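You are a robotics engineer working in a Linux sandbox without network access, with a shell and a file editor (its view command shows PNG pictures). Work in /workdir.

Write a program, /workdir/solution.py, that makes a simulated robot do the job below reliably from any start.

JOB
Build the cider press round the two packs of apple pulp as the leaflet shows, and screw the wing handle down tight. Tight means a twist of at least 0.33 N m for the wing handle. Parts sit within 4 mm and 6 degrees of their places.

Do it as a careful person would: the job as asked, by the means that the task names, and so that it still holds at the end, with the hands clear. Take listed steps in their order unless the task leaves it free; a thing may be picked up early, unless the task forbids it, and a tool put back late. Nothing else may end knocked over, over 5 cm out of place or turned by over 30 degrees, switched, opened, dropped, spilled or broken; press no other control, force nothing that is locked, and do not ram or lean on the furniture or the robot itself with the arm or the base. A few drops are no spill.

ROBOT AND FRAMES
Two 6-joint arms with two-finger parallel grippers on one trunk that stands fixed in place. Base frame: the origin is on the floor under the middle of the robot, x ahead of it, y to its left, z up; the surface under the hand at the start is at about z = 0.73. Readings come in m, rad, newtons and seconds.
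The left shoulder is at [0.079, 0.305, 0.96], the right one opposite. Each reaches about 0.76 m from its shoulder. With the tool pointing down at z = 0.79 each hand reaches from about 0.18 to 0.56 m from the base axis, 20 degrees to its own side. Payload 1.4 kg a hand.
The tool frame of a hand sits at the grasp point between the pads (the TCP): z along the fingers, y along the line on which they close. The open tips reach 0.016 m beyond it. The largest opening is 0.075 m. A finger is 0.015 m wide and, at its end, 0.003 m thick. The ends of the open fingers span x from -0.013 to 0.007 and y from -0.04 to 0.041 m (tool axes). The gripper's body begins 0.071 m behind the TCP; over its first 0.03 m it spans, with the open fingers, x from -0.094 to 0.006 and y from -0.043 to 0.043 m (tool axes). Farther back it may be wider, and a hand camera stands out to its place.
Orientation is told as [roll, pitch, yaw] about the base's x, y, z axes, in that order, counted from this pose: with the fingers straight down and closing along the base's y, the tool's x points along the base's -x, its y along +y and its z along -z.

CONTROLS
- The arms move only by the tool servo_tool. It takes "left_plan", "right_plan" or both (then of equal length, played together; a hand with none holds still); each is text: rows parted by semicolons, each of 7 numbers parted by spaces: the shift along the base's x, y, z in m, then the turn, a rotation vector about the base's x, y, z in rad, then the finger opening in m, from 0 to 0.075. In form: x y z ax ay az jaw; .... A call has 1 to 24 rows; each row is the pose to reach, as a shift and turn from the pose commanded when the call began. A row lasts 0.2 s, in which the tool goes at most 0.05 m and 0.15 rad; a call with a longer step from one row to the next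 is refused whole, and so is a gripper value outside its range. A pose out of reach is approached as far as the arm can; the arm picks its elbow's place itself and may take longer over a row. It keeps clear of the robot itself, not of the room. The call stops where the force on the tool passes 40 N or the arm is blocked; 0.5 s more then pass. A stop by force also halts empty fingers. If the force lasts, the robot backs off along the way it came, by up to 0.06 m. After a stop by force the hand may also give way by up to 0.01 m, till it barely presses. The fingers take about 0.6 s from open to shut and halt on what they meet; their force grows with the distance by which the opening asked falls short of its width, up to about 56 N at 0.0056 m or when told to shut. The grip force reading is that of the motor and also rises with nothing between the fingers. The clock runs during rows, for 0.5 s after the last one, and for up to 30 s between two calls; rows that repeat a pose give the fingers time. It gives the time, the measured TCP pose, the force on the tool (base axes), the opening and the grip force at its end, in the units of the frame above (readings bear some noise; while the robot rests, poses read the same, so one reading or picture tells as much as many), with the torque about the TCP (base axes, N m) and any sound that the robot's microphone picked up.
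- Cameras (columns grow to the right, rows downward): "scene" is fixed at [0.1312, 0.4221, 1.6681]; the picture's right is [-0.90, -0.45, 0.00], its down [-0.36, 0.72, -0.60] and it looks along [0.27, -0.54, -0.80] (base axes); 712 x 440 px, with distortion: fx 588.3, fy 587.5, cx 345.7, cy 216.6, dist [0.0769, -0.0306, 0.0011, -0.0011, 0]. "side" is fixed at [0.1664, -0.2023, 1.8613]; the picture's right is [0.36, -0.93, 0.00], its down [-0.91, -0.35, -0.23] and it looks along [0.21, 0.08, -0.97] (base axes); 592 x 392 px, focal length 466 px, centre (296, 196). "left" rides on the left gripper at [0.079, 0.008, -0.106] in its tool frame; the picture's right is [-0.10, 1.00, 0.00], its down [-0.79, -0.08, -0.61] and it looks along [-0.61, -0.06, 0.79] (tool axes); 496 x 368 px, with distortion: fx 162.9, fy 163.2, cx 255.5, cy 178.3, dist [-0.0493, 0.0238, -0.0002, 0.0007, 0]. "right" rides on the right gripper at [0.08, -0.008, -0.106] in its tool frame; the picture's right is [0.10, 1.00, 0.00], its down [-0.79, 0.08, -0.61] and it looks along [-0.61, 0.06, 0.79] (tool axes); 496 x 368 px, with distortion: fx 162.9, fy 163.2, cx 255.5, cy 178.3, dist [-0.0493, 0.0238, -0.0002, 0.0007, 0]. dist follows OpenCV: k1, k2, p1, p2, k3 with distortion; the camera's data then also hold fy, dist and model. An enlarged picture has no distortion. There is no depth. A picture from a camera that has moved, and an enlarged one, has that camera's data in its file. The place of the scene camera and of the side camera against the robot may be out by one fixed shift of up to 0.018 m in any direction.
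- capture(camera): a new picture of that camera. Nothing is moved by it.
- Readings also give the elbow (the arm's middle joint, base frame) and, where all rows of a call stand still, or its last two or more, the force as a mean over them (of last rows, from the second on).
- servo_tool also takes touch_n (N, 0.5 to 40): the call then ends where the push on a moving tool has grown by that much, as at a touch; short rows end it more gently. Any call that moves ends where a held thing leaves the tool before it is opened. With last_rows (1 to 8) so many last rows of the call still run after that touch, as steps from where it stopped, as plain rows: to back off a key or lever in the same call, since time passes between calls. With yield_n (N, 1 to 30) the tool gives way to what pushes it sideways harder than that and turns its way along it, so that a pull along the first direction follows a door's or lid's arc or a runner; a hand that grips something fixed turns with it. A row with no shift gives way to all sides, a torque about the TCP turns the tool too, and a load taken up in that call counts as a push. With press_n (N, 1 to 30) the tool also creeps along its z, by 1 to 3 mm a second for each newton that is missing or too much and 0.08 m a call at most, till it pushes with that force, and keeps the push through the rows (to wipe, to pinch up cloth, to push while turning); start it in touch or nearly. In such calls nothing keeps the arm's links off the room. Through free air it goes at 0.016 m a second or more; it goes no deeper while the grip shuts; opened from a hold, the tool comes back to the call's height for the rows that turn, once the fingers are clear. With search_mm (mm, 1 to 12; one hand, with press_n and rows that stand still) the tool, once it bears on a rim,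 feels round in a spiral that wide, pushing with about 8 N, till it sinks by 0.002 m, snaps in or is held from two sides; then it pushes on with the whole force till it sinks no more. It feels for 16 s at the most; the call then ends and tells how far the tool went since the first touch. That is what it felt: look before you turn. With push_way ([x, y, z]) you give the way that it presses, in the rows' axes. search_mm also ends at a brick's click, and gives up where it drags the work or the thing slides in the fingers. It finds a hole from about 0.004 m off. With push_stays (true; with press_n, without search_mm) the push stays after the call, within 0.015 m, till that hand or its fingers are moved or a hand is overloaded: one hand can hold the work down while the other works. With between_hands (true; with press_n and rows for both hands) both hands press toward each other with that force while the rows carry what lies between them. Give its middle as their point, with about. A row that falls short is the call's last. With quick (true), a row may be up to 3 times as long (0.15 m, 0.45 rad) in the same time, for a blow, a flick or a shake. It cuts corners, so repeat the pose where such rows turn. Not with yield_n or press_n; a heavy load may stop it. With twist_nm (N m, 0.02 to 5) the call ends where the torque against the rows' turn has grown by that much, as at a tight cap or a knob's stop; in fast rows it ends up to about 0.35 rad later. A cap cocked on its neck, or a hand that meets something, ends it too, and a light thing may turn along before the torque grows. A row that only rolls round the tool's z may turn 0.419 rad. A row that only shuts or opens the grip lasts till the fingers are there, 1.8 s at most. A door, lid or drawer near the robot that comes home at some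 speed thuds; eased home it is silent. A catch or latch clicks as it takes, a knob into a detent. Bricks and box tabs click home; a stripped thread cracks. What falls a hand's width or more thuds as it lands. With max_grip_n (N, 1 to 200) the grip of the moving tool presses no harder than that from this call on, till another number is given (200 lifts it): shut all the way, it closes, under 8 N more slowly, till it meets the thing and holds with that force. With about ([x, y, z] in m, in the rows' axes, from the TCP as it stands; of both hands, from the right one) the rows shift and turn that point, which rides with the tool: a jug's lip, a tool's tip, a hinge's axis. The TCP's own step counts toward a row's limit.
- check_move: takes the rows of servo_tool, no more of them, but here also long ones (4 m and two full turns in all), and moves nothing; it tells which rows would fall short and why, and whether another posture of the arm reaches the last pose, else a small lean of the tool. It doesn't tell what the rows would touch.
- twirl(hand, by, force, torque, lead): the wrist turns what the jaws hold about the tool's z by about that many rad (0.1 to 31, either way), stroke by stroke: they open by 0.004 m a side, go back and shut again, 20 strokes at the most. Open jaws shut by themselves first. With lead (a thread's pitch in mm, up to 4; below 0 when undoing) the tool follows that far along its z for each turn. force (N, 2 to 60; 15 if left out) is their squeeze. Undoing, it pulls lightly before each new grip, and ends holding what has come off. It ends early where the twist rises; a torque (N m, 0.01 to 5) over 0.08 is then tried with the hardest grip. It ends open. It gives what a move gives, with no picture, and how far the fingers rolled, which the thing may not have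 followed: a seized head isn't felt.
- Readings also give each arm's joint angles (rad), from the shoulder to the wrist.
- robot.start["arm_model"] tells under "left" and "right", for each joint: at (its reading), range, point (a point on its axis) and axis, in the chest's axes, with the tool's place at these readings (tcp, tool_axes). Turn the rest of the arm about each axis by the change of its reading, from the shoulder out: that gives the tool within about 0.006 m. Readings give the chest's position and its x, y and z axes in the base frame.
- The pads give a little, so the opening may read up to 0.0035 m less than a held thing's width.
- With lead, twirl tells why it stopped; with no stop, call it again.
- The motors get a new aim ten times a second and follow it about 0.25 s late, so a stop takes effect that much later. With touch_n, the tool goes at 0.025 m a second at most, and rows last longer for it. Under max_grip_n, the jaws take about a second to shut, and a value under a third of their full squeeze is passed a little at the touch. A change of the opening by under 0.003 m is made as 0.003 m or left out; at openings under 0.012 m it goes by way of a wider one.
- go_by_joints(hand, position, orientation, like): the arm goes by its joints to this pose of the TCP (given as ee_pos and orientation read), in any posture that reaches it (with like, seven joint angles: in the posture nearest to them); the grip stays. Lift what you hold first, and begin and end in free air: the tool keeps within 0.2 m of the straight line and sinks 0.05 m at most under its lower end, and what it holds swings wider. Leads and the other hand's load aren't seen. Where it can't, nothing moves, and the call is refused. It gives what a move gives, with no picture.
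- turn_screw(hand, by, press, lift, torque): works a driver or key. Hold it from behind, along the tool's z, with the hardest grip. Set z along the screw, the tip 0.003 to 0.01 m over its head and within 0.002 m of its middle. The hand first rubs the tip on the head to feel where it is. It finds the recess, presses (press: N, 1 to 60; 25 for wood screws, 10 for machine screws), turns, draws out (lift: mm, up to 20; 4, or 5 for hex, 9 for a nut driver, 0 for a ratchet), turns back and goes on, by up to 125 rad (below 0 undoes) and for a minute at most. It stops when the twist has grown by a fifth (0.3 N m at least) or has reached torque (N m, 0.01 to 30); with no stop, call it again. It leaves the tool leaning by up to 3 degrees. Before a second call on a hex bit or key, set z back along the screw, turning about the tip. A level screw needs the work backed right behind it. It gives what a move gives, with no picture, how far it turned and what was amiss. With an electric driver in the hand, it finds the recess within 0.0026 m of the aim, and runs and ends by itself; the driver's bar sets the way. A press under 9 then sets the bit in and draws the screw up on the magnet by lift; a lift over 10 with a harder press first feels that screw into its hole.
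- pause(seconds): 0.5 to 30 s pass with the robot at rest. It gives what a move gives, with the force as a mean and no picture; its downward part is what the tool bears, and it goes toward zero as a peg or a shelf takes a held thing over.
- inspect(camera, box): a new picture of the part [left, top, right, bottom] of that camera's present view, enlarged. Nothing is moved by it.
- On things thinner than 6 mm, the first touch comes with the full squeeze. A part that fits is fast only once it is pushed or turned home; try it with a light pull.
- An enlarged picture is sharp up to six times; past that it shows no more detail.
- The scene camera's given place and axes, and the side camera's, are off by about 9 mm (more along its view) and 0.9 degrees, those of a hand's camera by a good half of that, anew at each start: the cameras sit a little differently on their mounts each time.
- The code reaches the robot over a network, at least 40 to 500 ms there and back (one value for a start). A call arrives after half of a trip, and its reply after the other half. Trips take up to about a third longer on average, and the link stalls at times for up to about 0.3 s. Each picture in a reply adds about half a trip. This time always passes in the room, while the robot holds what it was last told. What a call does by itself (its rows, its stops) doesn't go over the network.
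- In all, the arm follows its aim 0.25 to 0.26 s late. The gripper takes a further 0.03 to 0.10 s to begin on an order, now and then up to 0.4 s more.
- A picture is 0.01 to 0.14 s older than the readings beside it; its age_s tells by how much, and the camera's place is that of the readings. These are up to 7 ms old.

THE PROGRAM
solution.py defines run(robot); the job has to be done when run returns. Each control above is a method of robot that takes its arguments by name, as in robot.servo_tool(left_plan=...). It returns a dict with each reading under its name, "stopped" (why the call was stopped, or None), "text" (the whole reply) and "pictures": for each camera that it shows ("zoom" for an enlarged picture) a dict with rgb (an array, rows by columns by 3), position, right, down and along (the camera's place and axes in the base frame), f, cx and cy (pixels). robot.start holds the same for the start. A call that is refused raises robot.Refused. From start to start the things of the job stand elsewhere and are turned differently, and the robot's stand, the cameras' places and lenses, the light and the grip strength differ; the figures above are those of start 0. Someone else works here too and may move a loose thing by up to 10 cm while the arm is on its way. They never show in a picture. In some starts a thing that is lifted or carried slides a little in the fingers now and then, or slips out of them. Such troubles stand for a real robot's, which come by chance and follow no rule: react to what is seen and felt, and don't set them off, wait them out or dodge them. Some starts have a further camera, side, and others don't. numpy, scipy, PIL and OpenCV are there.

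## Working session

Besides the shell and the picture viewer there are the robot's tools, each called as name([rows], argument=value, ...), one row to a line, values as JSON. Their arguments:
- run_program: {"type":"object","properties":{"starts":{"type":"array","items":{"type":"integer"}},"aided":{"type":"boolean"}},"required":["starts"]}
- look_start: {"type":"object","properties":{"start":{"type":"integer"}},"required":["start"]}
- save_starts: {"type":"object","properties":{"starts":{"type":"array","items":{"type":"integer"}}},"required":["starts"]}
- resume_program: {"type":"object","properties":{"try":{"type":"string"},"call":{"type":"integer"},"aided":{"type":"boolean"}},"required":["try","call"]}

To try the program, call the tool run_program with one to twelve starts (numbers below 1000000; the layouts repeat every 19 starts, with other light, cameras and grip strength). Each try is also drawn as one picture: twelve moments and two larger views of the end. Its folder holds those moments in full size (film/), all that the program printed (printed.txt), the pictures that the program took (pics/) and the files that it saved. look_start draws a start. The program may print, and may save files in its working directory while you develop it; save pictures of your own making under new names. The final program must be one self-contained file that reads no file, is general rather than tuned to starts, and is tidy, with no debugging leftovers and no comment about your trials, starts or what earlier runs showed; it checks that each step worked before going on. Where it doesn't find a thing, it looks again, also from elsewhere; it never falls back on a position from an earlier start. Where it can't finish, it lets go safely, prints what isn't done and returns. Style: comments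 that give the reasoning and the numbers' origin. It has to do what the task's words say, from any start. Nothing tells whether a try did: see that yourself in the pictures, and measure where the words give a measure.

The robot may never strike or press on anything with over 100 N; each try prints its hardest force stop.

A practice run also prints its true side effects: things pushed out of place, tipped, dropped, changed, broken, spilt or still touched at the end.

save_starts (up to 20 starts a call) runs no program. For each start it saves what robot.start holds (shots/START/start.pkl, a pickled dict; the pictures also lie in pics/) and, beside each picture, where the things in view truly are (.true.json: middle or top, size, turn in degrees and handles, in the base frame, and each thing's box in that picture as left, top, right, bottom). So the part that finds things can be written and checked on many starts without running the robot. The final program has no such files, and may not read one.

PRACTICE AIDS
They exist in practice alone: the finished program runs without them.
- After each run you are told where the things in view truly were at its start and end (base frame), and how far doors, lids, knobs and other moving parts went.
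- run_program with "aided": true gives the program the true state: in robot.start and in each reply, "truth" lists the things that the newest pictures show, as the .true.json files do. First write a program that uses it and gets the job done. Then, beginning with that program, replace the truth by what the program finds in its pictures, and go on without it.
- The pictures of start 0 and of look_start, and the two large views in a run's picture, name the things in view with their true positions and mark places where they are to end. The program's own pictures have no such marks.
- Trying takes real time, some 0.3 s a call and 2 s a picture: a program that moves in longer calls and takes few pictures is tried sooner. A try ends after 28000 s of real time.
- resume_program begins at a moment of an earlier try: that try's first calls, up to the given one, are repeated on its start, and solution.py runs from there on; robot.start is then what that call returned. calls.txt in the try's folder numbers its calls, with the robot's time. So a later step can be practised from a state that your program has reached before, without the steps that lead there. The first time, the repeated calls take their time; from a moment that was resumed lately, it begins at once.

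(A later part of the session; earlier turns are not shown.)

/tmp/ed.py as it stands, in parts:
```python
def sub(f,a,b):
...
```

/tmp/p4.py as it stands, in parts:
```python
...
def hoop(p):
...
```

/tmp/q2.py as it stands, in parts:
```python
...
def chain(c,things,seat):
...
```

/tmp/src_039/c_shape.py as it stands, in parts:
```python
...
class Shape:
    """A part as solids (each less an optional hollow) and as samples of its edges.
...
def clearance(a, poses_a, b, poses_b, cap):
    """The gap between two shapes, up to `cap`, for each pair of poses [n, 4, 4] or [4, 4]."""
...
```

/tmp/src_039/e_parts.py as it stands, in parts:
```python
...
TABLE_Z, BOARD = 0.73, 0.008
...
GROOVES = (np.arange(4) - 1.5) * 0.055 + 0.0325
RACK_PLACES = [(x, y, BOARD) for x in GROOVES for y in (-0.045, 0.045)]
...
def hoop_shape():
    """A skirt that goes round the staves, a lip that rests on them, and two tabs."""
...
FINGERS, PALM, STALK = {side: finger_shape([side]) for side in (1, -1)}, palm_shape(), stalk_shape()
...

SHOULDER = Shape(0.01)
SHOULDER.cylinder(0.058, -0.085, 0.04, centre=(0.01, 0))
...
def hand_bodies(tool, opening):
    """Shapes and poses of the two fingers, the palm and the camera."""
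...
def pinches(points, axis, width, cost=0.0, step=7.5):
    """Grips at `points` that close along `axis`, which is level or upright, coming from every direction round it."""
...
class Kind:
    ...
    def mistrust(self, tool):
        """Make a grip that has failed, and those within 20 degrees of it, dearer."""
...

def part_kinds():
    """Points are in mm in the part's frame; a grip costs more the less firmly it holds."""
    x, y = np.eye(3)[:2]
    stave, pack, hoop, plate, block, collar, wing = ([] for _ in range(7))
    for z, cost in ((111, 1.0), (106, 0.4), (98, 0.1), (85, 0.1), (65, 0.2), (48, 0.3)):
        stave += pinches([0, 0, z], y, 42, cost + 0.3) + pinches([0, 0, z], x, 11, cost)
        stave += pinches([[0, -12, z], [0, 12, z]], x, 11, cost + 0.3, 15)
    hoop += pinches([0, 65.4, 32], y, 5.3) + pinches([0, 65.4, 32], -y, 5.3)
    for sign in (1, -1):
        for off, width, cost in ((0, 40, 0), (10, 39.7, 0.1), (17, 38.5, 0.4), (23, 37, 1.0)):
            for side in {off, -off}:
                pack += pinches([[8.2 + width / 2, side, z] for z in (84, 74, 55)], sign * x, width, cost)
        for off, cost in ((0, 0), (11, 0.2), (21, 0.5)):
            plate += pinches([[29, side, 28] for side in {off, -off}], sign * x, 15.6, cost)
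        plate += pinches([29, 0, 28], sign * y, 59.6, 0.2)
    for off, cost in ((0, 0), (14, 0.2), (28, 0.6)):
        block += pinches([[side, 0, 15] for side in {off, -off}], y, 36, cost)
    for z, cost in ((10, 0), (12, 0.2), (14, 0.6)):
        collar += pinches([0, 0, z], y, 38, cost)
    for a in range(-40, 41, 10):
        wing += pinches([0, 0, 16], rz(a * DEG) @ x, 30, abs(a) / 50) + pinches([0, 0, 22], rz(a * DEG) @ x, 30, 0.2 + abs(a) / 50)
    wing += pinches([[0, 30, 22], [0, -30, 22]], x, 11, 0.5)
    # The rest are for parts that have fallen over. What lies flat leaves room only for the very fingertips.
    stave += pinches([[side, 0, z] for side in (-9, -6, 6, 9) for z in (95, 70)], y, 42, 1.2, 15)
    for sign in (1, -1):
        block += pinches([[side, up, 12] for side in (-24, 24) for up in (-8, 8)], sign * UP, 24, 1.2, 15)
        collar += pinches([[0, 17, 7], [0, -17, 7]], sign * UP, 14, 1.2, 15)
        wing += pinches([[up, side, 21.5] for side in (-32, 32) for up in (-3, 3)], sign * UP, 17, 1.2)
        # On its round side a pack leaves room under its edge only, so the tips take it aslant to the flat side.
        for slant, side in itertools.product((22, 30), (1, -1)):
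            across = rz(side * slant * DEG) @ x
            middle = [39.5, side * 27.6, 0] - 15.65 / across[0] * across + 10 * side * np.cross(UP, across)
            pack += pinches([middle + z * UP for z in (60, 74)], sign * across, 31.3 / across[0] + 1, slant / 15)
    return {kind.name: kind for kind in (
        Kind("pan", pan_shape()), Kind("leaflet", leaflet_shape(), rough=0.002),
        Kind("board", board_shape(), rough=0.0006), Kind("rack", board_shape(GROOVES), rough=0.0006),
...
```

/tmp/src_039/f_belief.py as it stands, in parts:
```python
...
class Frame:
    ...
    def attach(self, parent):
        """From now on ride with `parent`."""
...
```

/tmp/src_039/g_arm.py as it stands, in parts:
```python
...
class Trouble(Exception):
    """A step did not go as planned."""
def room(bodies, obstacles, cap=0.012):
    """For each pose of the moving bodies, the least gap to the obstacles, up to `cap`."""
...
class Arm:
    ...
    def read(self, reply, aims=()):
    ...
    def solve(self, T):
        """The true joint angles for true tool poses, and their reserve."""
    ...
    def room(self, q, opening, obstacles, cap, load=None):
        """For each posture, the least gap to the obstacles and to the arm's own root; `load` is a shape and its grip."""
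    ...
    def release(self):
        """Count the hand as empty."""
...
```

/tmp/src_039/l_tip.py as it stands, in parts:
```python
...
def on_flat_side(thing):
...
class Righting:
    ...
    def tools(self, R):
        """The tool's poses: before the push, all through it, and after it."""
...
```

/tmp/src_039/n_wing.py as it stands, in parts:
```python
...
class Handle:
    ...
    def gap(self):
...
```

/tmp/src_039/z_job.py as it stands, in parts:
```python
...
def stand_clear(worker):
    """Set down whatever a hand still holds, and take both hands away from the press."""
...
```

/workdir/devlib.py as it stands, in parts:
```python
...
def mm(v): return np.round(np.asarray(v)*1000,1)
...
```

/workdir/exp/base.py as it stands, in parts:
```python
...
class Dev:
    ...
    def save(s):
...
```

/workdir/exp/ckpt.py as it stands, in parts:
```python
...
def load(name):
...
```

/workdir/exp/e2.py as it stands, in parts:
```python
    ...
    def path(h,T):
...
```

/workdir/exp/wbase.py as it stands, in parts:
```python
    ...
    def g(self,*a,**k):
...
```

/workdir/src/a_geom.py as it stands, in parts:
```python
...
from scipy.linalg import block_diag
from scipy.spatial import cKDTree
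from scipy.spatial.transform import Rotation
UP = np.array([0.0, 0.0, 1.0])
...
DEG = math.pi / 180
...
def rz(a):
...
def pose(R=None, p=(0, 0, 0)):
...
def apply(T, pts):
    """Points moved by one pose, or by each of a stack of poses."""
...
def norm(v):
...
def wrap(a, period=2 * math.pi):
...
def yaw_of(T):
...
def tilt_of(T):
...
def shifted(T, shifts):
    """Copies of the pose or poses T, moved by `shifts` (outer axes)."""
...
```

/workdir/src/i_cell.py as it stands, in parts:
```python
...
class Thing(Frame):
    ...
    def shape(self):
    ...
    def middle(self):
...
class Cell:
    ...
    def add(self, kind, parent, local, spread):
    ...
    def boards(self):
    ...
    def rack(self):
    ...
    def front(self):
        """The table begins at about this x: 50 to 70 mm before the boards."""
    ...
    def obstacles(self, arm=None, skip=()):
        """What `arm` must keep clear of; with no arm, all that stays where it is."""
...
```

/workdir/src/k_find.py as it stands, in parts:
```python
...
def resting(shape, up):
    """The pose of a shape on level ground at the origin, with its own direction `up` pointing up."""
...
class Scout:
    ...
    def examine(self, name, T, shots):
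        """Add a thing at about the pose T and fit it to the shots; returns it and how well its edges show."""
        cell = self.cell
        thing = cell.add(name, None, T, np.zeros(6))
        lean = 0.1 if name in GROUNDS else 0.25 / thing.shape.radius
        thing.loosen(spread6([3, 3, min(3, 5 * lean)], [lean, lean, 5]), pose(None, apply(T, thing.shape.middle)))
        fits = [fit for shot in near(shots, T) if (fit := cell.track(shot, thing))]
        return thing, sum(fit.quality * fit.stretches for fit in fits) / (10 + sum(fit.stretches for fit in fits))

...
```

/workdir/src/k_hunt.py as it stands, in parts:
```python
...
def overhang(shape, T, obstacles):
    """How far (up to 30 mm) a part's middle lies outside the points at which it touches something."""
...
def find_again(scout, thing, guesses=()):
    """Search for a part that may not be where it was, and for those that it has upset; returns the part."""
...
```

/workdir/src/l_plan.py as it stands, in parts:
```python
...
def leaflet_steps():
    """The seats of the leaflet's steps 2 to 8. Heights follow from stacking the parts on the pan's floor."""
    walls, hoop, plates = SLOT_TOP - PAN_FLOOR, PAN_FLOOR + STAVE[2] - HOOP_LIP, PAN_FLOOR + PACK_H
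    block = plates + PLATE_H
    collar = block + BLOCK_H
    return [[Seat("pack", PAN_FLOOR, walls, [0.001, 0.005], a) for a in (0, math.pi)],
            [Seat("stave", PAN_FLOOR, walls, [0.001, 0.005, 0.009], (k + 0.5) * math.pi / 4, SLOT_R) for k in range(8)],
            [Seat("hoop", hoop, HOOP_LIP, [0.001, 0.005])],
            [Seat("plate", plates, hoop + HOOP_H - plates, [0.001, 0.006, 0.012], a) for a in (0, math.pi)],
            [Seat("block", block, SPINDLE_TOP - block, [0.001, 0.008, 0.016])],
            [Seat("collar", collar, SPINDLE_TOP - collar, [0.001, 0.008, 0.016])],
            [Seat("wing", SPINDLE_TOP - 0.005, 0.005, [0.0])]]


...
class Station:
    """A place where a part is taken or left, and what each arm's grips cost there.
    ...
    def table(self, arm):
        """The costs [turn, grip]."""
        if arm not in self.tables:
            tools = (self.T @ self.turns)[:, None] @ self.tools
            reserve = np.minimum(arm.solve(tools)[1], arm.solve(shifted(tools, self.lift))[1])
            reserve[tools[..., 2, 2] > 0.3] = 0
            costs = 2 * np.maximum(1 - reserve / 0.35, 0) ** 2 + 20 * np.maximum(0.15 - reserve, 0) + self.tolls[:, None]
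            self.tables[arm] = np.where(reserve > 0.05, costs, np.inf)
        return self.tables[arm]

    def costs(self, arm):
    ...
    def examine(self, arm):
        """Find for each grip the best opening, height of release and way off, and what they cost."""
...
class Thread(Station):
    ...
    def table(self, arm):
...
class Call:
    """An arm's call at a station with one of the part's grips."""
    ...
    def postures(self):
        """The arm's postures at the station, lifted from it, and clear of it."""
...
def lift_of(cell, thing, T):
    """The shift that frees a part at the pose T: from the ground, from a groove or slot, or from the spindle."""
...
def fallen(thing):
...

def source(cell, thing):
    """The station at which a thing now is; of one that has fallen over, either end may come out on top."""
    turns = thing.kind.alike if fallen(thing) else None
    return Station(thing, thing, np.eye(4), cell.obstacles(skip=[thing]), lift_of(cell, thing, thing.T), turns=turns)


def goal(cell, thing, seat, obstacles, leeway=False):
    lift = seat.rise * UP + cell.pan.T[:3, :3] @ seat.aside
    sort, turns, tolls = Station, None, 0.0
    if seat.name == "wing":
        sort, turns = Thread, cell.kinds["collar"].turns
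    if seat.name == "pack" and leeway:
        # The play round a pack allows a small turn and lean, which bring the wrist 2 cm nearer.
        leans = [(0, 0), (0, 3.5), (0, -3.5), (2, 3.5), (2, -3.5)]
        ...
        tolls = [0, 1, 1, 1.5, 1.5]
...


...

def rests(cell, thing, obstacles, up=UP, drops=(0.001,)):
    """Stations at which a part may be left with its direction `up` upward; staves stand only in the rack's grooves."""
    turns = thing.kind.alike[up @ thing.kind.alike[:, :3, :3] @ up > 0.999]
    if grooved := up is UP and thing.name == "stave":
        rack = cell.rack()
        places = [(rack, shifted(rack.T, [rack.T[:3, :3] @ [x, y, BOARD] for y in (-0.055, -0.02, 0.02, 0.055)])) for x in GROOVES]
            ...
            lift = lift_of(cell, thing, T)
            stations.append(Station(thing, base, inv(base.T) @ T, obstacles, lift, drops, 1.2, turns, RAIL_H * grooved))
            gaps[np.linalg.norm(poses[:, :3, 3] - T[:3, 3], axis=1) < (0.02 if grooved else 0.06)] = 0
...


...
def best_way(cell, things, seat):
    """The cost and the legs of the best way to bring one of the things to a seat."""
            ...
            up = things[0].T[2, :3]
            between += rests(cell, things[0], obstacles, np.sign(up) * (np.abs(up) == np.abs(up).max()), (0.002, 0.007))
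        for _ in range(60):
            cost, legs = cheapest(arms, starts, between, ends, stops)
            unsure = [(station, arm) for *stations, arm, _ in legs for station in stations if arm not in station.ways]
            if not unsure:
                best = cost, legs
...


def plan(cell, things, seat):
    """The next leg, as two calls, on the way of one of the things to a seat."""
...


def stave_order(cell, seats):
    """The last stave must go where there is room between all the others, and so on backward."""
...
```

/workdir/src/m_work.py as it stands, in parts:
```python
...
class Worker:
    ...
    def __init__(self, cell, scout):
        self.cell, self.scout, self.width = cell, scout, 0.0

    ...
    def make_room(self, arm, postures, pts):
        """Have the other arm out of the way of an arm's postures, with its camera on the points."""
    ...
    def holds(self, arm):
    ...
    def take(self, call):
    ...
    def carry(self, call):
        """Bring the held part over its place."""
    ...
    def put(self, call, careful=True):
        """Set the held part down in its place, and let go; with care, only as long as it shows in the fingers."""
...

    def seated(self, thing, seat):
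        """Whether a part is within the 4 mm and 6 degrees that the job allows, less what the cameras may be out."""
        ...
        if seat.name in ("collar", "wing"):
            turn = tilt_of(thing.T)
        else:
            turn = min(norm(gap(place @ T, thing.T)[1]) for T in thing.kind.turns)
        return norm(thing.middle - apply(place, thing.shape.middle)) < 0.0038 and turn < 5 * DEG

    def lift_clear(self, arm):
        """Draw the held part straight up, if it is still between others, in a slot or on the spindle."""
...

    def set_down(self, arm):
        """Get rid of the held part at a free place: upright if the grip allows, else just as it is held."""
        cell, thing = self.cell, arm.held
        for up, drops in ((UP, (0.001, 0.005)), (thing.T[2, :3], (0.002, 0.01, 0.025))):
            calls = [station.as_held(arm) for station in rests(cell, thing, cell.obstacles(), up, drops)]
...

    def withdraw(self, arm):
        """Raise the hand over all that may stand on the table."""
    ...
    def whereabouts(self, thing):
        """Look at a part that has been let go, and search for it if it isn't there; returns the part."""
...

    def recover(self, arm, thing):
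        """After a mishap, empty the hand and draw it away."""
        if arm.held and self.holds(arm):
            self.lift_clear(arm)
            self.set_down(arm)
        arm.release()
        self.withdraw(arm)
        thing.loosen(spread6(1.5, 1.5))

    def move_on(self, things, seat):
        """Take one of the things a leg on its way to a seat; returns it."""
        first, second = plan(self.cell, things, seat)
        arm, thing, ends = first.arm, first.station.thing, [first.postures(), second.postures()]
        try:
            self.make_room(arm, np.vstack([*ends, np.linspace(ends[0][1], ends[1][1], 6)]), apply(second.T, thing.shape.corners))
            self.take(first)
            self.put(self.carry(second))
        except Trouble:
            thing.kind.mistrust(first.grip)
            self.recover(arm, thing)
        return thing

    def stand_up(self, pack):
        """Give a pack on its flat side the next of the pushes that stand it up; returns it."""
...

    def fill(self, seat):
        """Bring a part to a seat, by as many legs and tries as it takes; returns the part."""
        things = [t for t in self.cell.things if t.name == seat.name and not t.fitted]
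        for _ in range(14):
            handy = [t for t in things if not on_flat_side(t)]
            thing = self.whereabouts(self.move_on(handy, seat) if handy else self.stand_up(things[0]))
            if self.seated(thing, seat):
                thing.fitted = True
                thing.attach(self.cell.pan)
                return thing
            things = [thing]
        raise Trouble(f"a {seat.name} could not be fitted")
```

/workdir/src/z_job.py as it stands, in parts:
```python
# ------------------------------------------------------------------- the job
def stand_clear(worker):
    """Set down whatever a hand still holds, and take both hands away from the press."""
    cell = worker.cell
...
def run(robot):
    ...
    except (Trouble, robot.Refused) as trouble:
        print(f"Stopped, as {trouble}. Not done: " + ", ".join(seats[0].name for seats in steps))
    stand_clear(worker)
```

```bash
cd /workdir; python3 - <<'EOF'
exec(open('/tmp/ed.py').read())
sub('src/l_plan.py','''            reserve[tools[..., 2, 2] > 0.3] = 0
''','''            lowest = (tools[..., 2, :3] @ HAND_HULL.T).min(2) + tools[..., 2, 3] + self.drops[-1]
            reserve[(tools[..., 2, 2] > 0.3) | (lowest < TABLE_Z + 0.004)] = 0
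''')
sub('src/e_parts.py','''SHOULDER = Shape(0.01)''','''HAND_HULL = np.vstack([shape.points[ConvexHull(shape.points).vertices] for shape in (PALM, STALK)])
SHOULDER = Shape(0.01)''')
sub('src/a_geom.py','import cKDTree','import ConvexHull, cKDTree')
sub('src/e_parts.py','''    stave += pinches([[side, 0, z] for side in (-9, -6, 6, 9) for z in (95, 70)], y, 42, 1.2, 15)
''','''    stave += pinches([[side, 0, z] for side in (-9, -6, 6, 9) for z in (105, 88, 65)], y, 42, 1.2, 10)
    stave += pinches([[0, side, z] for side in (-17, 17) for z in (105, 88, 65)], x, 11, 1.2, 10)
    for a in range(0, 360, 30):
        hoop += [grip for sign in (1, -1) if a < 180 for grip in pinches(rz(a * DEG) @ [65.3, 0, 12], rz(a * DEG) @ x * sign, 21, 2.5, 15)]
''')
sub('src/e_parts.py','''            plate += pinches([[29, side, 28] for side in {off, -off}], sign * x, 15.6, cost)
        plate += pinches([29, 0, 28], sign * y, 59.6, 0.2)
''','''            for z, extra in PLATE_GRIPS:
                plate += pinches([[29, side, z] for side in {off, -off}], sign * x, 15.6, cost + extra)
        for z, extra in PLATE_GRIPS:
            plate += pinches([29, 0, z], sign * y, 59.6, 0.2 + extra)
''')
sub('src/e_parts.py','def part_kinds():','PLATE_GRIPS = ((28, 0), (33, 0.1), (39, 0.8))\n\n\ndef part_kinds():')
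sub('src/l_plan.py','[0.001, 0.006, 0.012], a)','[0.001, 0.004, 0.007, 0.012], a)')
EOF
cat > /tmp/q3.py <<'EOF'
# synthetic fallen staves, with the other seven fitted
import sys,time; sys.path.insert(0,'/workdir'); sys.path.insert(0,'/tmp')
from devlib import *
from q2 import chain
def fell(c,th,rng,mode):
    sh=th.shape; obs=c.obstacles(skip=[th]); rack=c.rack()
    for _ in range(300):
        if mode=='groove':
            return rack.T@shifted(resting(sh,(0,1,0)),[rng.choice(GROOVES),rng.uniform(-.07,.07),BOARD+.0003])
        a=apply(rack.T,RACK_PLACES[rng.integers(8)]); s=rng.uniform(0,0.8); p=a+s*(c.pan.T[:3,3]-a)+rng.normal(size=3)*0.05; p[2]=TABLE_Z+0.08
        T=shifted(pose(rz(rng.uniform(0,6.3)))@resting(sh,(1,0,0)),p)
        P=shifted(T,np.outer(np.arange(0,-0.085,-0.0005),UP)); g=room([(sh,P)],obs,0.002)
        k=np.argmax(g<0.0003)
        if k>0 and overhang(sh,P[k],obs)<-0.004: return P[k]
if __name__=='__main__':
  for s in map(int,sys.argv[1:]):
    c,sc=load('scenes/%d.pkl'%s); steps=leaflet_steps(); rng=np.random.default_rng(s)
    for seat,t in zip(steps[0],[t for t in c.things if t.name=='pack']): t.local=c.pan.T@seat.local; t.fitted=True
    order=stave_order(c,steps[1]); st=[t for t in c.things if t.name=='stave']
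    for seat,t in zip(order[:-1],st): t.local=c.pan.T@seat.local; t.fitted=True
    th=st[-1]; print('==',s,'pan',np.round(c.pan.T[:2,3],2),'rack',np.round(c.rack().T[:2,3],2),int(yaw_of(c.rack().T)/DEG))
    for k,mode in enumerate(['groove']*2+['flat']*5):
        th.local=fell(c,th,rng,mode); src=source(c,th)
        for arm in c.arms.values(): src.examine(arm)
        out=chain(c,[th],order[-1])
        if 'inf' in out: save('drops/hard_%d_%d.pkl'%(s,k),(c,sc,th,order[-1]),c)
        print(k,mode,np.round(th.middle,3),'dir %d'%(wrap(math.atan2(th.T[1,2],th.T[0,2]),math.pi)/DEG),[int(np.isfinite(src.costs(a)).sum()) for a in c.arms.values()],out[:150],flush=True)
EOF
ls scenes; (timeout 560 python3 /tmp/q3.py 1 4 > /tmp/a.log 2>&1 & timeout 560 python3 /tmp/q3.py 2 6 > /tmp/b.log 2>&1; wait); cat /tmp/a.log /tmp/b.log
```

```text
0.pkl
1.pkl
10.pkl
12.pkl
13.pkl
14.pkl
15.pkl
16.pkl
17.pkl
18.pkl
2.pkl
3.pkl
4.pkl
5.pkl
6.pkl
7.pkl
8.pkl
9.pkl
== 1 pan [ 0.43 -0.  ] rack [0.45 0.29] 0
0 groove [0.455 0.348 0.759] dir 89 [187, 0] 4s cost 0.9 l w11: [0.46 0.4 ] e60 az-90 c0.0 > [ 0.38 -0.03] e30 az-57 c0.5
1 groove [0.509 0.235 0.759] dir 89 [127, 0] 4s cost 2.1 l w11: [0.51 0.18] e74 az89 c0.3 > [ 0.38 -0.03] e15 az-57 c0.8
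2 flat [0.564 0.349 0.766] dir -75 [364, 0] 4s cost 3.1 l w42: [0.56 0.36] e40 az-75 c0.2 > [ 0.37 -0.04] e49 az32 c1.6
3 flat [0.454 0.265 0.766] dir 14 [76, 1] 5s cost 3.3 l w42: [0.42 0.26] e40 az14 c0.4 > [ 0.37 -0.04] e49 az32 c1.7
4 flat [0.491 0.213 0.766] dir 34 [94, 19] 4s cost 3.3 l w42: [0.46 0.19] e39 az34 c0.4 > [ 0.37 -0.04] e49 az32 c1.7
5 flat [0.449 0.226 0.766] dir -43 [77, 0] 3s cost 3.4 l w42: [0.44 0.23] e40 az-43 c0.6 > [ 0.37 -0.04] e49 az32 c1.6
6 flat [0.427 0.267 0.766] dir -12 [78, 0] 4s cost 3.2 l w42: [0.42 0.27] e40 az-12 c0.4 > [ 0.37 -0.04] e49 az32 c1.6
== 4 pan [0.54 0.03] rack [0.51 0.34] 2
0 groove [0.567 0.343 0.759] dir -87 [65, 0] 12s cost 5.0 l w11: [0.57 0.34] e89 az44 c0.2 > [0.33 0.12] e90 az-89 c1.3 || l w11: [0.33 0.18] e59 az-89 c1.3 > [0.48 0.01] e29 az-60 c0.5
1 groove [0.619 0.41  0.759] dir -87 [0, 0] 2s cost inf 
2 flat [0.5   0.338 0.766] dir 39 [78, 0] 3s cost 3.3 l w42: [0.46 0.3 ] e39 az39 c0.5 > [ 0.47 -0.01] e49 az29 c1.6
3 flat [0.476 0.282 0.766] dir 8 [129, 0] 3s cost 2.8 l w42: [0.42 0.27] e39 az8 c0.0 > [ 0.47 -0.01] e49 az29 c1.6
4 flat [0.517 0.345 0.766] dir -24 [67, 0] 3s cost 3.2 l w42: [0.48 0.36] e39 az-24 c0.3 > [ 0.47 -0.01] e49 az29 c1.7
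5 flat [0.521 0.353 0.766] dir 84 [257, 0] 3s cost 3.2 l w42: [0.52 0.3 ] e60 az84 c0.2 > [ 0.47 -0.01] e29 az29 c1.8
6 flat [0.504 0.266 0.766] dir 25 [92, 4] 2s cost 2.8 l w42: [0.49 0.26] e40 az25 c0.0 > [ 0.47 -0.01] e49 az29 c1.6
== 2 pan [ 0.51 -0.13] rack [0.5 0.2] 4
0 groove [0.621 0.184 0.759] dir -85 [0, 0] 3s cost inf 
1 groove [0.506 0.248 0.759] dir -85 [153, 0] 2s cost 1.2 l w11: [0.5 0.3] e52 az-85 c0.1 > [ 0.45 -0.14] e37 az-72 c0.1
2 flat [0.587 0.03  0.736] dir 67 [0, 0] 2s cost inf 
3 flat [0.515 0.16  0.765] dir -65 [87, 0] 5s cost inf 
4 flat [0.592 0.019 0.736] dir -33 [18, 0] 3s cost inf 
5 flat [0.518 0.184 0.766] dir -35 [65, 0] 5s cost inf 
6 flat [0.636 0.11  0.743] dir 7 [4, 0] 2s cost inf 
== 6 pan [0.55 0.2 ] rack [0.5  0.48] 1
0 groove [0.507 0.461 0.759] dir -88 [65, 0] 8s cost 4.7 l w11: [0.51 0.41] e89 az-2 c0.1 > [0.33 0.05] e90 az-89 c1.3 || l w11: [0.33 0.15] e52 az-90 c1.3 > [0.49 0.18] e37 az-68 c0.4
1 groove [0.562 0.466 0.759] dir -88 [40, 0] 9s cost 4.8 l w11: [0.56 0.51] e40 az91 c0.2 > [0.33 0.06] e39 az-89 c1.3 || l w11: [0.33 0.15] e52 az-90 c1.3 > [0.49 0.18] e37 az-68 c0.4
2 flat [0.526 0.441 0.766] dir -6 [53, 0] 2s cost inf 
3 flat [0.372 0.515 0.743] dir 31 [74, 0] 7s cost 3.6 l w42: [0.38 0.52] e80 az-148 c0.6 > [0.48 0.17] e10 az21 c1.8
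4 flat [0.462 0.422 0.765] dir 47 [145, 0] 8s cost 6.3 l w42: [0.47 0.43] e80 az-132 c3.3 > [0.48 0.17] e10 az21 c1.8
5 flat [0.542 0.418 0.766] dir -77 [133, 0] 8s cost 3.7 l w42: [0.55 0.39] e79 az102 c0.6 > [0.48 0.17] e10 az21 c1.8
6 flat [0.582 0.465 0.766] dir 70 [35, 0] 7s cost 6.2 l w42: [0.57 0.42] e69 az70 c3.0 > [0.48 0.17] e20 az21 c1.9
```

```bash
cd /workdir; cat > /tmp/q4.py <<'EOF'
import sys,time; sys.path.insert(0,'/workdir'); sys.path.insert(0,'/tmp')
from devlib import *
from q2 import chain,desc
for n in sys.argv[1:]:
    c,sc,th,seat=load('drops/hard_%s.pkl'%n); obs=c.obstacles(skip=[th]); t=time.time()
    src=source(c,th); g=goal(c,th,seat,obs,True); up=th.T[2,:3]
    A=rests(c,th,obs); B=rests(c,th,obs,np.sign(up)*(np.abs(up)==np.abs(up).max()),(0.002,0.007))
    print(n,len(A),len(B),'pan',np.round(c.pan.T[:2,3],2),'front %.2f'%c.front(),[np.round(b.T[:2,3],2) for b in c.boards()])
    for arm in c.arms.values():
        src.examine(arm); g.examine(arm); S=np.isfinite(src.costs(arm)); G=np.isfinite(g.costs(arm))
        print(' ',arm.hand,'src',S.sum(),'goal',G.sum(),'src>A',sum((np.isfinite(s.costs(arm))&S).any() for s in A),'src>B',sum((np.isfinite(s.costs(arm))&S).any() for s in B),
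          'B>A',sum(any((np.isfinite(s.costs(arm))&np.isfinite(a.costs(arm))).any() for a in A) for s in B),'B>G',sum((np.isfinite(s.costs(arm))&G).any() for s in B),'A>G',sum((np.isfinite(s.costs(arm))&G).any() for s in A))
    print('  spots',sorted(set((round(s.T[0,3]+apply(s.T,th.shape.middle)[0]-s.T[0,3],2),round(apply(s.T,th.shape.middle)[1],2)) for s in B))[:0],chain(c,[th],seat))
EOF
python3 /tmp/q4.py 2_3 2_4 2_5 2_6 6_2
```

```text
2_3 16 75 pan [ 0.51 -0.13] front 0.28 [array([ 0.5, -0.4]), array([0.5, 0.2])]
  left src 87 goal 38 src>A 0 src>B 55 B>A 0 B>G 0 A>G 16
  right src 0 goal 91 src>A 0 src>B 0 B>A 0 B>G 0 A>G 10
  spots [] 4s cost inf 
2_4 16 75 pan [ 0.51 -0.13] front 0.28 [array([ 0.5, -0.4]), array([0.5, 0.2])]
  left src 18 goal 38 src>A 0 src>B 46 B>A 0 B>G 0 A>G 16
  right src 0 goal 91 src>A 0 src>B 0 B>A 0 B>G 0 A>G 10
  spots [] 3s cost inf 
2_5 16 75 pan [ 0.51 -0.13] front 0.28 [array([ 0.5, -0.4]), array([0.5, 0.2])]
  left src 65 goal 38 src>A 0 src>B 55 B>A 0 B>G 0 A>G 16
  right src 0 goal 91 src>A 0 src>B 0 B>A 0 B>G 0 A>G 10
  spots [] 4s cost inf 
2_6 16 75 pan [ 0.51 -0.13] front 0.28 [array([ 0.5, -0.4]), array([0.5, 0.2])]
  left src 4 goal 38 src>A 0 src>B 0 B>A 0 B>G 0 A>G 16
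  right src 0 goal 91 src>A 0 src>B 0 B>A 0 B>G 0 A>G 10
  spots [] 2s cost inf 
6_2 16 73 pan [0.55 0.2 ] front 0.29 [array([ 0.5 , -0.11]), array([0.5 , 0.48])]
  left src 53 goal 81 src>A 0 src>B 73 B>A 0 B>G 0 A>G 16
  right src 0 goal 17 src>A 0 src>B 0 B>A 0 B>G 0 A>G 0
  spots [] 2s cost inf 
```

```bash
cd /workdir; python3 - <<'EOF'
exec(open('/tmp/ed.py').read())
s=open('src/l_plan.py').read()
a=s.index('def source(cell, thing):'); b=s.index('def goal(')
s=s[:a]+'''def way_out(cell, thing):
    """The shift that frees a part where it is: straight up, unless something lies over it."""
    ways = np.array([lift_of(cell, thing, thing.T)] + [rz(a * DEG) @ [0.06, 0, z] for z in (0.04, 0.012) for a in range(0, 360, 20)])
    poses = shifted(thing.T, ways[:, None] * np.linspace(0.15, 1, 7)[:, None]).reshape(-1, 4, 4)
    gaps = room([(thing.shape, poses)], cell.obstacles(skip=[thing]), 0.005).reshape(len(ways), -1)
    return ways[0 if gaps[0].min() > -0.002 else np.argmax(3 * gaps.min(1) + gaps[:, -1])]


def source(cell, thing):
    """The station at which a thing now is; of one that has fallen over, either end may come out on top."""
    turns, lift = (thing.kind.alike, way_out(cell, thing)) if fallen(thing) else (None, lift_of(cell, thing, thing.T))
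    return Station(thing, thing, np.eye(4), cell.obstacles(skip=[thing]), lift, turns=turns)


'''+s[b:]
a=s.index('def plan(cell'); b=s.index('def stave_order(')
s=s[:a]+'''def plan(cell, things, seat, begun):
    """The next leg, as two calls, on the way of one of the things to a seat; None if there is none.

    What lies in the seat has to go first. What is `begun` or has been dropped goes first if it can; else the others make room for it.
    """
    entering = shifted(cell.pan.T @ seat.local, np.outer([0, seat.rise], UP))
    things = [t for t in things if clearance(t.shape, entering, t.shape, t.T, 0.001).min() < 0] or things
    things = [t for t in things if not on_flat_side(t)]
    urgent = [t for t in things if t is begun or (t.name == "stave" and fallen(t))]
    others = [t for t in things if t not in urgent]
    for groups in ([[t] for t in urgent], [others] * (len(others) > 1), [[t] for t in others]):
        _, legs = min((best_way(cell, group, seat) for group in groups), key=lambda way: way[0], default=(0, []))
        if legs:
            first, second, arm, grip = legs[0]
            second.thing = first.thing
            return Call(first, arm, grip), Call(second, arm, grip)
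    return None


'''+s[b:]
open('src/l_plan.py','w').write(s)
sub('src/l_plan.py','''def rests(cell, thing, obstacles, up=UP, drops=(0.001,)):
    """Stations at which a part may be left with its direction `up` upward; staves stand only in the rack's grooves."""
    turns = thing.kind.alike[up @ thing.kind.alike[:, :3, :3] @ up > 0.999]
    if grooved := up is UP and thing.name == "stave":
''','''def rests(cell, thing, obstacles, up=None, drops=(0.001,), toll=1.2):
    """Stations at which a part may be left on level ground with its direction `up` upward, or else upright as it came."""
    grooved, up = up is None and thing.name == "stave", UP if up is None else up
    turns = thing.kind.alike[up @ thing.kind.alike[:, :3, :3] @ up > 0.999]
    if grooved:
''')
sub('src/l_plan.py','obstacles, lift, drops, 1.2, turns,','obstacles, lift, drops, toll, turns,')
sub('src/l_plan.py','''(0.002, 0.007))
        for _ in range(60):''','''(0.002, 0.007))
            if things[0].name == "stave":
                # The wrist can't always roll far enough for a groove; on its end alone a stave falls if it leans by 4 degrees.
                between += rests(cell, things[0], obstacles, UP, (0.0,), 3.0)
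        for _ in range(120):''')
sub('src/m_work.py','((UP, (0.001, 0.005)), (thing.T[2, :3]','((None, (0.001, 0.005)), (thing.T[2, :3]')
s=open('src/m_work.py').read()
a=s.index('    def seated('); b=s.index('    def lift_clear(')
s=s[:a]+'''    def misfit(self, thing, seat):
        """How far a part is from a seat, as a share of the 4 mm and 6 degrees that the job allows."""
        place = self.cell.pan.T @ seat.local
        if seat.name in ("collar", "wing"):
            turn = min(tilt_of(thing.T @ T) for T in thing.kind.alike)
        else:
            turn = min(norm(gap(place @ T, thing.T)[1]) for T in thing.kind.alike)
        return max(norm(thing.middle - apply(place, thing.shape.middle)) / 0.004, turn / (6 * DEG))

'''+s[b:]
a=s.index('    def recover('); b=s.index('    def stand_up(')
s=s[:a]+'''    def recover(self, arm, thing):
        """After a mishap, empty the hand and draw it away."""
        if arm.held and self.holds(arm):
            self.lift_clear(arm)
            self.set_down(arm)
        arm.release()
        self.withdraw(arm)

    def move_on(self, first, second):
        """Take a part from one call to the other; returns the part, wherever it has got to."""
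        arm, thing, ends, places = first.arm, first.station.thing, [first.postures(), second.postures()], [first.T, second.T]
        try:
            self.make_room(arm, np.vstack([*ends, np.linspace(ends[0][1], ends[1][1], 6)]), apply(second.T, thing.shape.corners))
            self.take(first)
            self.put(self.carry(second))
        except Trouble:
            thing.kind.mistrust(first.grip)
            self.recover(arm, thing)
            return find_again(self.scout, thing, places)
        return self.whereabouts(thing)

'''+s[b:]
a=s.index('    def fill(')
s=s[:a]+'''    def fill(self, seat):
        """Bring a part to a seat, by as many legs and tries as it takes; returns the part."""
        cell, part, misfit, near_misses = self.cell, None, np.inf, 0
        for _ in range(16):
            loose = sorted((t for t in cell.things if t.name == seat.name and not t.fitted), key=lambda t: t is not part)
            if leg := plan(cell, loose, seat, part):
                part = self.move_on(*leg)
            elif misfit > 2 and (flat := [t for t in loose if on_flat_side(t)]):
                part = self.whereabouts(self.stand_up(flat[0]))
            else:
                break
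            misfit = self.misfit(part, seat)
            near_misses += misfit < 2
            # The cameras may be out by a fifth of what is allowed, but each new try is a risk, too.
            if misfit < 0.75 + 0.05 * near_misses or near_misses > 3:
                break
        if misfit > 2:
            raise Trouble(f"no {seat.name} could be brought to its place")
        if misfit > 1:
            self.doubtful.append(seat.name)
        part.fitted = True
        part.attach(cell.pan)
        return part
'''
s=s.replace("self.cell, self.scout, self.width = cell, scout, 0.0","self.cell, self.scout, self.width, self.doubtful = cell, scout, 0.0, []")
open('src/m_work.py','w').write(s)
sub('src/z_job.py','''    stand_clear(worker)
''','''    if worker.doubtful:
        print("Not quite in place: " + ", ".join(worker.doubtful))
    stand_clear(worker)
''') if False else None
s=open('src/z_job.py').read()
s=s.replace('''for seats in steps))
    stand_clear(worker)''','''for seats in steps))
    if worker.doubtful:
        print("Not quite in place: " + ", ".join(worker.doubtful))
    stand_clear(worker)''')
open('src/z_job.py','w').write(s)
EOF
grep -n "on_flat_side" -A4 src/l_tip.py | head -12; grep -n "seated\|whereabouts\|find_again\|scout\." src/n_wing.py; grep -n "def relabel" -A8 src/f_belief.py
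(timeout 560 python3 /tmp/q4.py 2_3 2_4 2_5 | grep -v "^  [lr]"; timeout 200 python3 /tmp/q2.py 5_281 5_452 ) > /tmp/a.log 2>&1 & (timeout 560 python3 /tmp/q4.py 2_6 6_2 | grep -v "^  [lr]"; python3 /tmp/q2.py 3_1223 2_181 2_666)> /tmp/b.log 2>&1; wait; cat /tmp/a.log /tmp/b.log
```

```text
4:def on_flat_side(thing):
5-    return thing.name == "pack" and thing.T[2, 0] > 0.8
6-
7-
8-class Righting:
37:            vantage(cell, arm, pts, self.worker.scout.before[arm])
139:            # A seated handle yields a degree for each newton; 8 mm is twelve.
88:    def relabel(self, turn):
89-        """Count the frame as turned in a way that leaves the thing looking the same."""
90-        A, cov = adjoint(inv(turn)), self.belief.cov
91-        self.local = self.local @ turn
92-        cov[self.slot] = A @ cov[self.slot]
93-        cov[:, self.slot] = cov[:, self.slot] @ A.T
94-
95-    def loosen(self, spread, axes=None):
96-        """Allow for an unseen shift and turn along and about `axes` (its own if None)."""
2_3 16 75 pan [ 0.51 -0.13] front 0.28 [array([ 0.5, -0.4]), array([0.5, 0.2])]
  spots [] 20s cost 7.6 l w42: [0.51 0.17] e52 az-65 c0.2 > [ 0.38 -0.01] e37 az30 c3.1 || l w11: [ 0.38 -0.01] e37 az-59 c3.0 > [ 0.45 -0.14] e37 az-72 c0.4
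2_4 16 75 pan [ 0.51 -0.13] front 0.28 [array([ 0.5, -0.4]), array([0.5, 0.2])]
  spots [] 19s cost 8.5 l w42: [0.55 0.05] e69 az-33 c0.4 > [0.35 0.02] e19 az-120 c3.0 || l w11: [0.34 0.01] e37 az-30 c3.1 > [ 0.45 -0.14] e37 az-72 c0.4
2_5 16 75 pan [ 0.51 -0.13] front 0.28 [array([ 0.5, -0.4]), array([0.5, 0.2])]
  spots [] 19s cost 8.4 l w42: [0.49 0.2 ] e40 az-35 c0.4 > [0.37 0.1 ] e49 az30 c3.0 || l w11: [0.38 0.11] e37 az-60 c3.0 > [ 0.45 -0.14] e37 az-72 c0.4
5_281 stave [373.6 364.6 743.6] [-1.    0.01 -0.  ] grips [77, 0] lift [ 0.  0. 40.] 13s cost 8.2 l w42: [0.33 0.37] e67 az-6 c0.9 > [0.38 0.4 ] e22 az90 c3.0 || l w11: [0.37 0.41] e60 az0 c3.0 > [0.5  0.05] e60 az-34 c0.5
5_452 stave [511.5 140.8 739.2] [-1.   -0.06 -0.06] grips [0, 0] lift [-30.  52.  40.] 5s cost inf 
2_6 16 75 pan [ 0.51 -0.13] front 0.28 [array([ 0.5, -0.4]), array([0.5, 0.2])]
  spots [] 5s cost inf 
6_2 16 73 pan [0.55 0.2 ] front 0.29 [array([ 0.5 , -0.11]), array([0.5 , 0.48])]
  spots [] 8s cost 8.4 l w42: [0.47 0.45] e40 az-6 c0.2 > [0.32 0.06] e49 az30 c3.1 || l w11: [0.33 0.07] e37 az-59 c3.0 > [0.49 0.18] e37 az-68 c0.4
3_1223 hoop [588.7 -56.5 775.2] [-0.34 -0.12  0.93] grips [0, 0] lift [ 0.  0. 25.] 7s cost inf 
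2_181 stave [426.2 -72.  781.5] [ 1.    0.08 -0.03] grips [78, 102] lift [ 0.  0. 40.] 22s cost 4.3 r w42: [ 0.42 -0.02] e79 az-59 c0.3 > [0.45 0.14] e7 az4 c1.4 || r w11: [0.46 0.14] e14 az94 c1.4 > [ 0.48 -0.07] e15 az17 c0.1
2_666 stave [595.8 138.1 765.4] [-1.   -0.02  0.  ] grips [54, 0] lift [ 0.  0. 40.] 62s cost 5.4 l w42: [0.61 0.11] e50 az-66 c0.0 > [ 0.37 -0.06] e50 az-60 c1.4 || r w42: [0.33 0.  ] e70 az-60 c1.5 > [ 0.43 -0.15] e20 az17 c0.1
```

```bash
cd /workdir; python3 - <<'EOF'
exec(open('/tmp/ed.py').read())
sub('src/m_work.py','min(tilt_of(thing.T @ T) for T in thing.kind.alike)','tilt_of(thing.T)')
sub('src/m_work.py','thing.T)[1]) for T in thing.kind.alike)','thing.T)[1]) for T in thing.kind.turns)')
sub('src/k_find.py','''        thing = cell.add(name, None, T, np.zeros(6))
''','''        T = max(T @ cell.kinds[name].alike, key=lambda one: round(one[2, 2], 6))
        thing = cell.add(name, None, T, np.zeros(6))
''')
EOF
cat > /tmp/q5.py <<'EOF'
import sys,time; sys.path.insert(0,'/workdir'); sys.path.insert(0,'/tmp')
from devlib import *
from collections import Counter
for n in sys.argv[1:]:
    w,steps,th=load('drops/fell_%s.pkl'%n); c=w.cell; s=source(c,th)
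    print(n,'pan',np.round(c.pan.T[:2,3],3),'n grips',len(s.tools),Counter(np.round(s.widths*1000)),np.round(th.T[:3,:3],2).tolist())
    for arm in c.arms.values():
        tb=s.table(arm); tu,g=np.nonzero(np.isfinite(tb)); print(arm.hand,len(g),Counter(np.round(s.widths[g]*1000)))
        if not len(g): continue
        tools=s.T@s.turns[tu]@s.tools[g]; q,_=arm.solve(tools)
        G={}
        for t in c.things+[None]:
            if t is th: continue
            gp=arm.room(q,s.widths[g]+0.007,[(t.shape,t.T)] if t else c.fixtures,0.008)
            if gp.min()<0.001: G[(t.name if t else 'fix')+str(len(G))]=gp
        allg=np.min(list(G.values()),0)
        print({k:int((v<0.001).sum()) for k,v in G.items()},'best',mm(np.sort(allg)[-5:]))
        for k in np.argsort(-allg)[:3]: print('  ',mm(tools[k,:3,3]),np.round(tools[k,:3,2],2),mm(s.widths[g[k]]),{a:float(mm(v[k])) for a,v in G.items() if v[k]<0.002})
EOF
python3 /tmp/q5.py 3_1223 5_452
```

```text
3_1223 pan [0.48  0.042] n grips 38 Counter({np.float64(5.0): 38}) [[0.44, 0.85, 0.27], [-0.83, 0.51, -0.24], [-0.34, -0.12, 0.93]]
left 4 Counter({np.float64(5.0): 4})
{'pan0': 4, 'pack1': 4, 'pack2': 4, 'stave3': 4, 'stave4': 2} best [-26.9 -21.1 -21.  -20.1]
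   [534.  -88.3 797.5] [ 0.31 -0.67 -0.67] 5.3 {'pan0': -3.0, 'pack1': -20.1, 'pack2': -10.4, 'stave3': -6.0}
   [534.4 -88.8 798. ] [ 0.25 -0.6  -0.76] 5.3 {'pan0': -16.0, 'pack1': -21.0, 'pack2': -11.8, 'stave3': -6.0}
   [533.7 -87.9 796.9] [ 0.36 -0.74 -0.57] 5.3 {'pan0': -16.1, 'pack1': -21.1, 'pack2': -11.7, 'stave3': -6.4, 'stave4': 0.7}
right 0 Counter()
5_452 pan [0.468 0.001] n grips 1209 Counter({np.float64(42.0): 607, np.float64(11.0): 602}) [[0.01, 0.64, -0.76], [0.08, -0.76, -0.64], [-1.0, -0.06, -0.06]]
left 318 Counter({np.float64(42.0): 318})
{'pan0': 242, 'rack1': 36, 'pack2': 264, 'pack3': 62, 'stave4': 313, 'stave5': 12, 'fix6': 229} best [-3.  -2.9 -2.8 -1.1 -1.1]
   [547.7 170.3 754. ] [ 0.01  0.08 -1.  ] 42.0 {'rack1': 1.9, 'stave5': -1.1}
   [547.7 170.  757. ] [ 0.01  0.08 -1.  ] 42.0 {'stave5': -1.1}
   [474.3 108.4 751.2] [ 0.14  0.19 -0.97] 42.0 {'pan0': -2.8, 'pack2': -0.9, 'stave4': -0.4}
right 41 Counter({np.float64(42.0): 41})
{'pan0': 41, 'rack1': 1, 'pack2': 41, 'pack3': 1, 'stave4': 41, 'fix5': 27} best [-3.7 -3.6 -3.2 -3.  -2.9]
   [515.9 144.2 744.3] [ 0.47  0.46 -0.75] 42.0 {'pan0': -2.9, 'pack2': -1.0, 'stave4': -2.3, 'fix5': -1.9}
   [485.8 118.1 751.4] [ 0.39  0.39 -0.83] 42.0 {'pan0': -3.0, 'pack2': 0.4, 'stave4': -1.0}
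   [485.8 118.3 748.4] [ 0.39  0.39 -0.83] 42.0 {'pan0': -3.2, 'pack2': -0.5, 'stave4': -0.9, 'fix5': 1.6}
```

```bash
cd /workdir; python3 mont.py /tmp/m.png 1 0.8 /tmp/h_3_1223_2.png /tmp/h_5_452_1.png; python3 -c "
from PIL import Image; print(Image.open('/tmp/m.png').size)"
```

```text
(1110, 412)
```

```bash
cd /workdir; cat exp/ckpt.py; python3 - <<'EOF'
import sys; sys.path.insert(0,'/workdir')
from devlib import *
from collections import Counter
for k,v in part_kinds().items():
    if hasattr(v,'tools'): print(k,len(v.tools),dict(Counter(np.round(v.widths*1000).astype(int).tolist())))
sh=hoop_shape(); g=pinches([65.3,0,12],np.array([1.,0,0]),21,2.5,15); tools=np.array([a[0] for a in g])
print([mm(clearance(b,p,sh,np.eye(4),0.003))[9:16] for b,p in hand_bodies(tools,np.full(len(g),0.027))])
EOF
```

```text
import pickle,copyreg,zlib
def _mine(c): return isinstance(c,type) and globals().get(c.__name__) is c and c.__module__==Arm.__module__
def _blank(c): return c.__new__(c)
def _view(d):
    v=View.__new__(View); v.__dict__.update(d); v.rgb=cv2.imdecode(v.rgb,1); v.colour=colour_of(v.rgb); return v
def _named(kinds):
    d={'cls:'+k:v for k,v in globals().items() if _mine(v)}
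    d.update({'PALM':PALM,'SH':SHOULDER,'STALK':STALK,'F1':FINGERS[1],'F-1':FINGERS[-1],**{'L%d'%j:s for j,s in LIMBS}})
    for k,v in kinds.items(): d['kind:'+k]=v; d['shape:'+k]=v.shape
    d['kinds']=kinds; d['robot']=globals().get('REC'); return d
class _Call:
    def __init__(s,f): s.f=f
    def __call__(s,*a): return s.f(*a)
_CALLS={'blank':_Call(_blank),'view':_Call(_view)}
def save(name,obj,cell):
    ids={id(v):k for k,v in {**_named(cell.kinds),**_CALLS}.items() if v is not None}
    class P(pickle.Pickler):
        def persistent_id(s,o): return ids.get(id(o))
        def reducer_override(s,o):
            if type(o) is View: return _CALLS['view'],({**o.__dict__,'fields':{},'colour':None,'rgb':cv2.imencode('.png',o.rgb)[1]},)
            if _mine(type(o)): return _CALLS['blank'],(type(o),),o.__dict__
            return NotImplemented
    with open(name,'wb') as f: P(f).dump(obj)
_KINDS=[]
def load(name):
    if not _KINDS: _KINDS.append(part_kinds())
    d={**_named(_KINDS[0]),**_CALLS}
    class U(pickle.Unpickler):
        def persistent_load(s,k): return d.get(k)
    return U(open(name,'rb')).load()
stave 1209 {42: 607, 11: 602}
pack 1436 {40: 544, 38: 332, 37: 398, 35: 162}
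hoop 38 {5: 38}
plate 790 {16: 634, 60: 156}
block 371 {36: 219, 24: 152}
collar 240 {38: 144, 14: 96}
wing 683 {30: 404, 11: 51, 17: 228}
[array([3., 3., 3., 3., 3., 3., 3.]), array([ 0.1,  0.5,  0.1,  0.3, -1.1, -1.2, -4.7]), array([3., 3., 3., 3., 3., 3., 3.]), array([3., 3., 3., 3., 3., 3., 3.])]
```

```bash
cd /workdir; python3 - <<'EOF'
exec(open('/tmp/ed.py').read())
sub('src/e_parts.py','''    for a in range(0, 360, 30):
        hoop += [grip for sign in (1, -1) if a < 180 for grip in pinches(rz(a * DEG) @ [65.3, 0, 12], rz(a * DEG) @ x * sign, 21, 2.5, 15)]
''','')
sub('src/e_parts.py','''        wing += pinches([[up, side, 21.5]''','''        for out in (rz(a * DEG) @ x for a in range(-60, 61, 20)):
            hoop += pinches(64.2 * out + 15 * UP, sign * out, 23.5, 2.5, 10)
        wing += pinches([[up, side, 21.5]''')
sub('src/e_parts.py','''            for z, extra in PLATE_GRIPS:
                plate += pinches([[29, side, z] for side in {off, -off}], sign * x, 15.6, cost + extra)
        for z, extra in PLATE_GRIPS:
            plate += pinches([29, 0, z], sign * y, 59.6, 0.2 + extra)
''','''            plate += pinches([[29, side, z] for side in {off, -off}], sign * x, 15.6, cost + extra)
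            plate += pinches([29, 0, z], sign * y, 59.6, 0.2 + extra) * (off == 0)
''')
sub('src/e_parts.py','''        for off, cost in ((0, 0), (11, 0.2), (21, 0.5)):
''','''        # The higher a plate is held, the less it has to drop inside the hoop.
        for (off, cost), (z, extra) in itertools.product(((0, 0), (11, 0.2), (21, 0.5)), ((28, 0), (33, 0.1), (39, 0.8))):
''')
sub('src/e_parts.py','PLATE_GRIPS = ((28, 0), (33, 0.1), (39, 0.8))\n\n\n','')
EOF
python3 /tmp/q2.py 3_1223 5_623; python3 /tmp/q1.py | head -8;  cat > /tmp/q6.py <<'EOF'
import sys,time; sys.path.insert(0,'/workdir'); sys.path.insert(0,'/tmp')
from devlib import *
from q2 import chain
import glob
# can a seated plate or pack be taken again?
for f in sys.argv[1:]:
    w,steps=load(f); c=w.cell; th=[t for t in c.things if t.fitted][-1]
    th=min([t for t in c.things if t.name=='plate' and t.fitted],key=lambda t:t.middle[0]); 
    seat=min(leaflet_steps()[3],key=lambda s:norm((c.pan.T@s.local)[:3,0]-th.T[:3,0])); th.fitted=False
    for d in ([0,0,0],[0,.004,0],[-.002,-.004,0],[.003,0,0]):
        T=th.local; th.local=T@pose(None,d); leg=plan(c,[th],seat,th); print(d,leg and (leg[0].arm.hand,mm(leg[0].width),mm(apply(leg[0].grip,[0,0,.006])),mm(leg[1].drop),'%.1f %.1f'%(leg[0].cost,leg[1].cost),bool(leg[1].station.seat))); th.local=T
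EOF
python3 /tmp/q6.py runs/041_start39/ck482.pkl runs/041_start39/ck511.pkl
```

```text
3_1223 hoop [588.7 -56.5 775.2] [-0.34 -0.12  0.93] grips [0, 0] lift [ 0.  0. 25.] 2s cost inf 
5_623 hoop [ 551.7 -159.5  776.6] [ 0.13 -0.22  0.97] grips [0, 11] lift [ 0.  0. 25.] 0s cost 0.9 r w5: [ 0.54 -0.23] e43 az7 c0.6 > [ 0.45 -0.06] e37 az-11 c0.3
left 103 src 0
  w60 [29.  0. 39.] [ 0.95  0.17 -0.26] 0.06 src inf [ 1. 75.]
  w60 [29.  0. 39.] [ 0.91  0.16 -0.38] 0.06 src inf [ 1. 75.]
  w60 [29.  0. 39.] [ 0.85  0.15 -0.5 ] 0.07 src inf [ 1. 75.]
  w60 [29.  0. 39.] [ 0.78  0.14 -0.61] 0.09 src inf [ 1. 75.]
  w60 [29.  0. 39.] [ 0.7   0.12 -0.71] 0.12 src inf [ 1. 75.]
  w60 [29.  0. 39.] [ 0.6   0.1  -0.79] 0.15 src inf [ 1. 75.]
  w60 [29.  0. 39.] [ 0.98  0.17 -0.13] 0.16 src inf [ 1. 75.]
[0, 0, 0] ('left', np.float64(59.6), array([29.,  0., 39.]), np.float64(1.0), '0.2 0.2', True)
[0, 0.004, 0] ('right', np.float64(59.6), array([29.,  0., 39.]), np.float64(1.0), '0.2 0.2', True)
[-0.002, -0.004, 0] ('left', np.float64(59.6), array([29.,  0., 39.]), np.float64(1.0), '0.3 0.2', True)
[0.003, 0, 0] ('right', np.float64(59.6), array([29.,  0., 39.]), np.float64(1.0), '0.4 0.2', True)
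[0, 0, 0] ('right', np.float64(59.6), array([29.,  0., 39.]), np.float64(1.0), '0.0 0.1', True)
[0, 0.004, 0] ('right', np.float64(59.6), array([29.,  0., 39.]), np.float64(1.0), '0.0 0.1', True)
[-0.002, -0.004, 0] ('right', np.float64(59.6), array([29.,  0., 39.]), np.float64(1.0), '0.0 0.1', True)
[0.003, 0, 0] ('right', np.float64(59.6), array([29.,  0., 39.]), np.float64(1.0), '0.0 0.1', True)
```

```bash
cd /workdir; python3 /tmp/q5.py 3_1223 | cut -c1-260
```

```text
3_1223 pan [0.48  0.042] n grips 38 Counter({np.float64(5.0): 38}) [[0.44, 0.85, 0.27], [-0.83, 0.51, -0.24], [-0.34, -0.12, 0.93]]
left 4 Counter({np.float64(5.0): 4})
{'pan0': 4, 'pack1': 4, 'pack2': 4, 'stave3': 4, 'stave4': 2} best [-26.9 -21.1 -21.  -20.1]
   [534.  -88.3 797.5] [ 0.31 -0.67 -0.67] 5.3 {'pan0': -3.0, 'pack1': -20.1, 'pack2': -10.4, 'stave3': -6.0}
   [534.4 -88.8 798. ] [ 0.25 -0.6  -0.76] 5.3 {'pan0': -16.0, 'pack1': -21.0, 'pack2': -11.8, 'stave3': -6.0}
   [533.7 -87.9 796.9] [ 0.36 -0.74 -0.57] 5.3 {'pan0': -16.1, 'pack1': -21.1, 'pack2': -11.7, 'stave3': -6.4, 'stave4': 0.7}
right 0 Counter()
```

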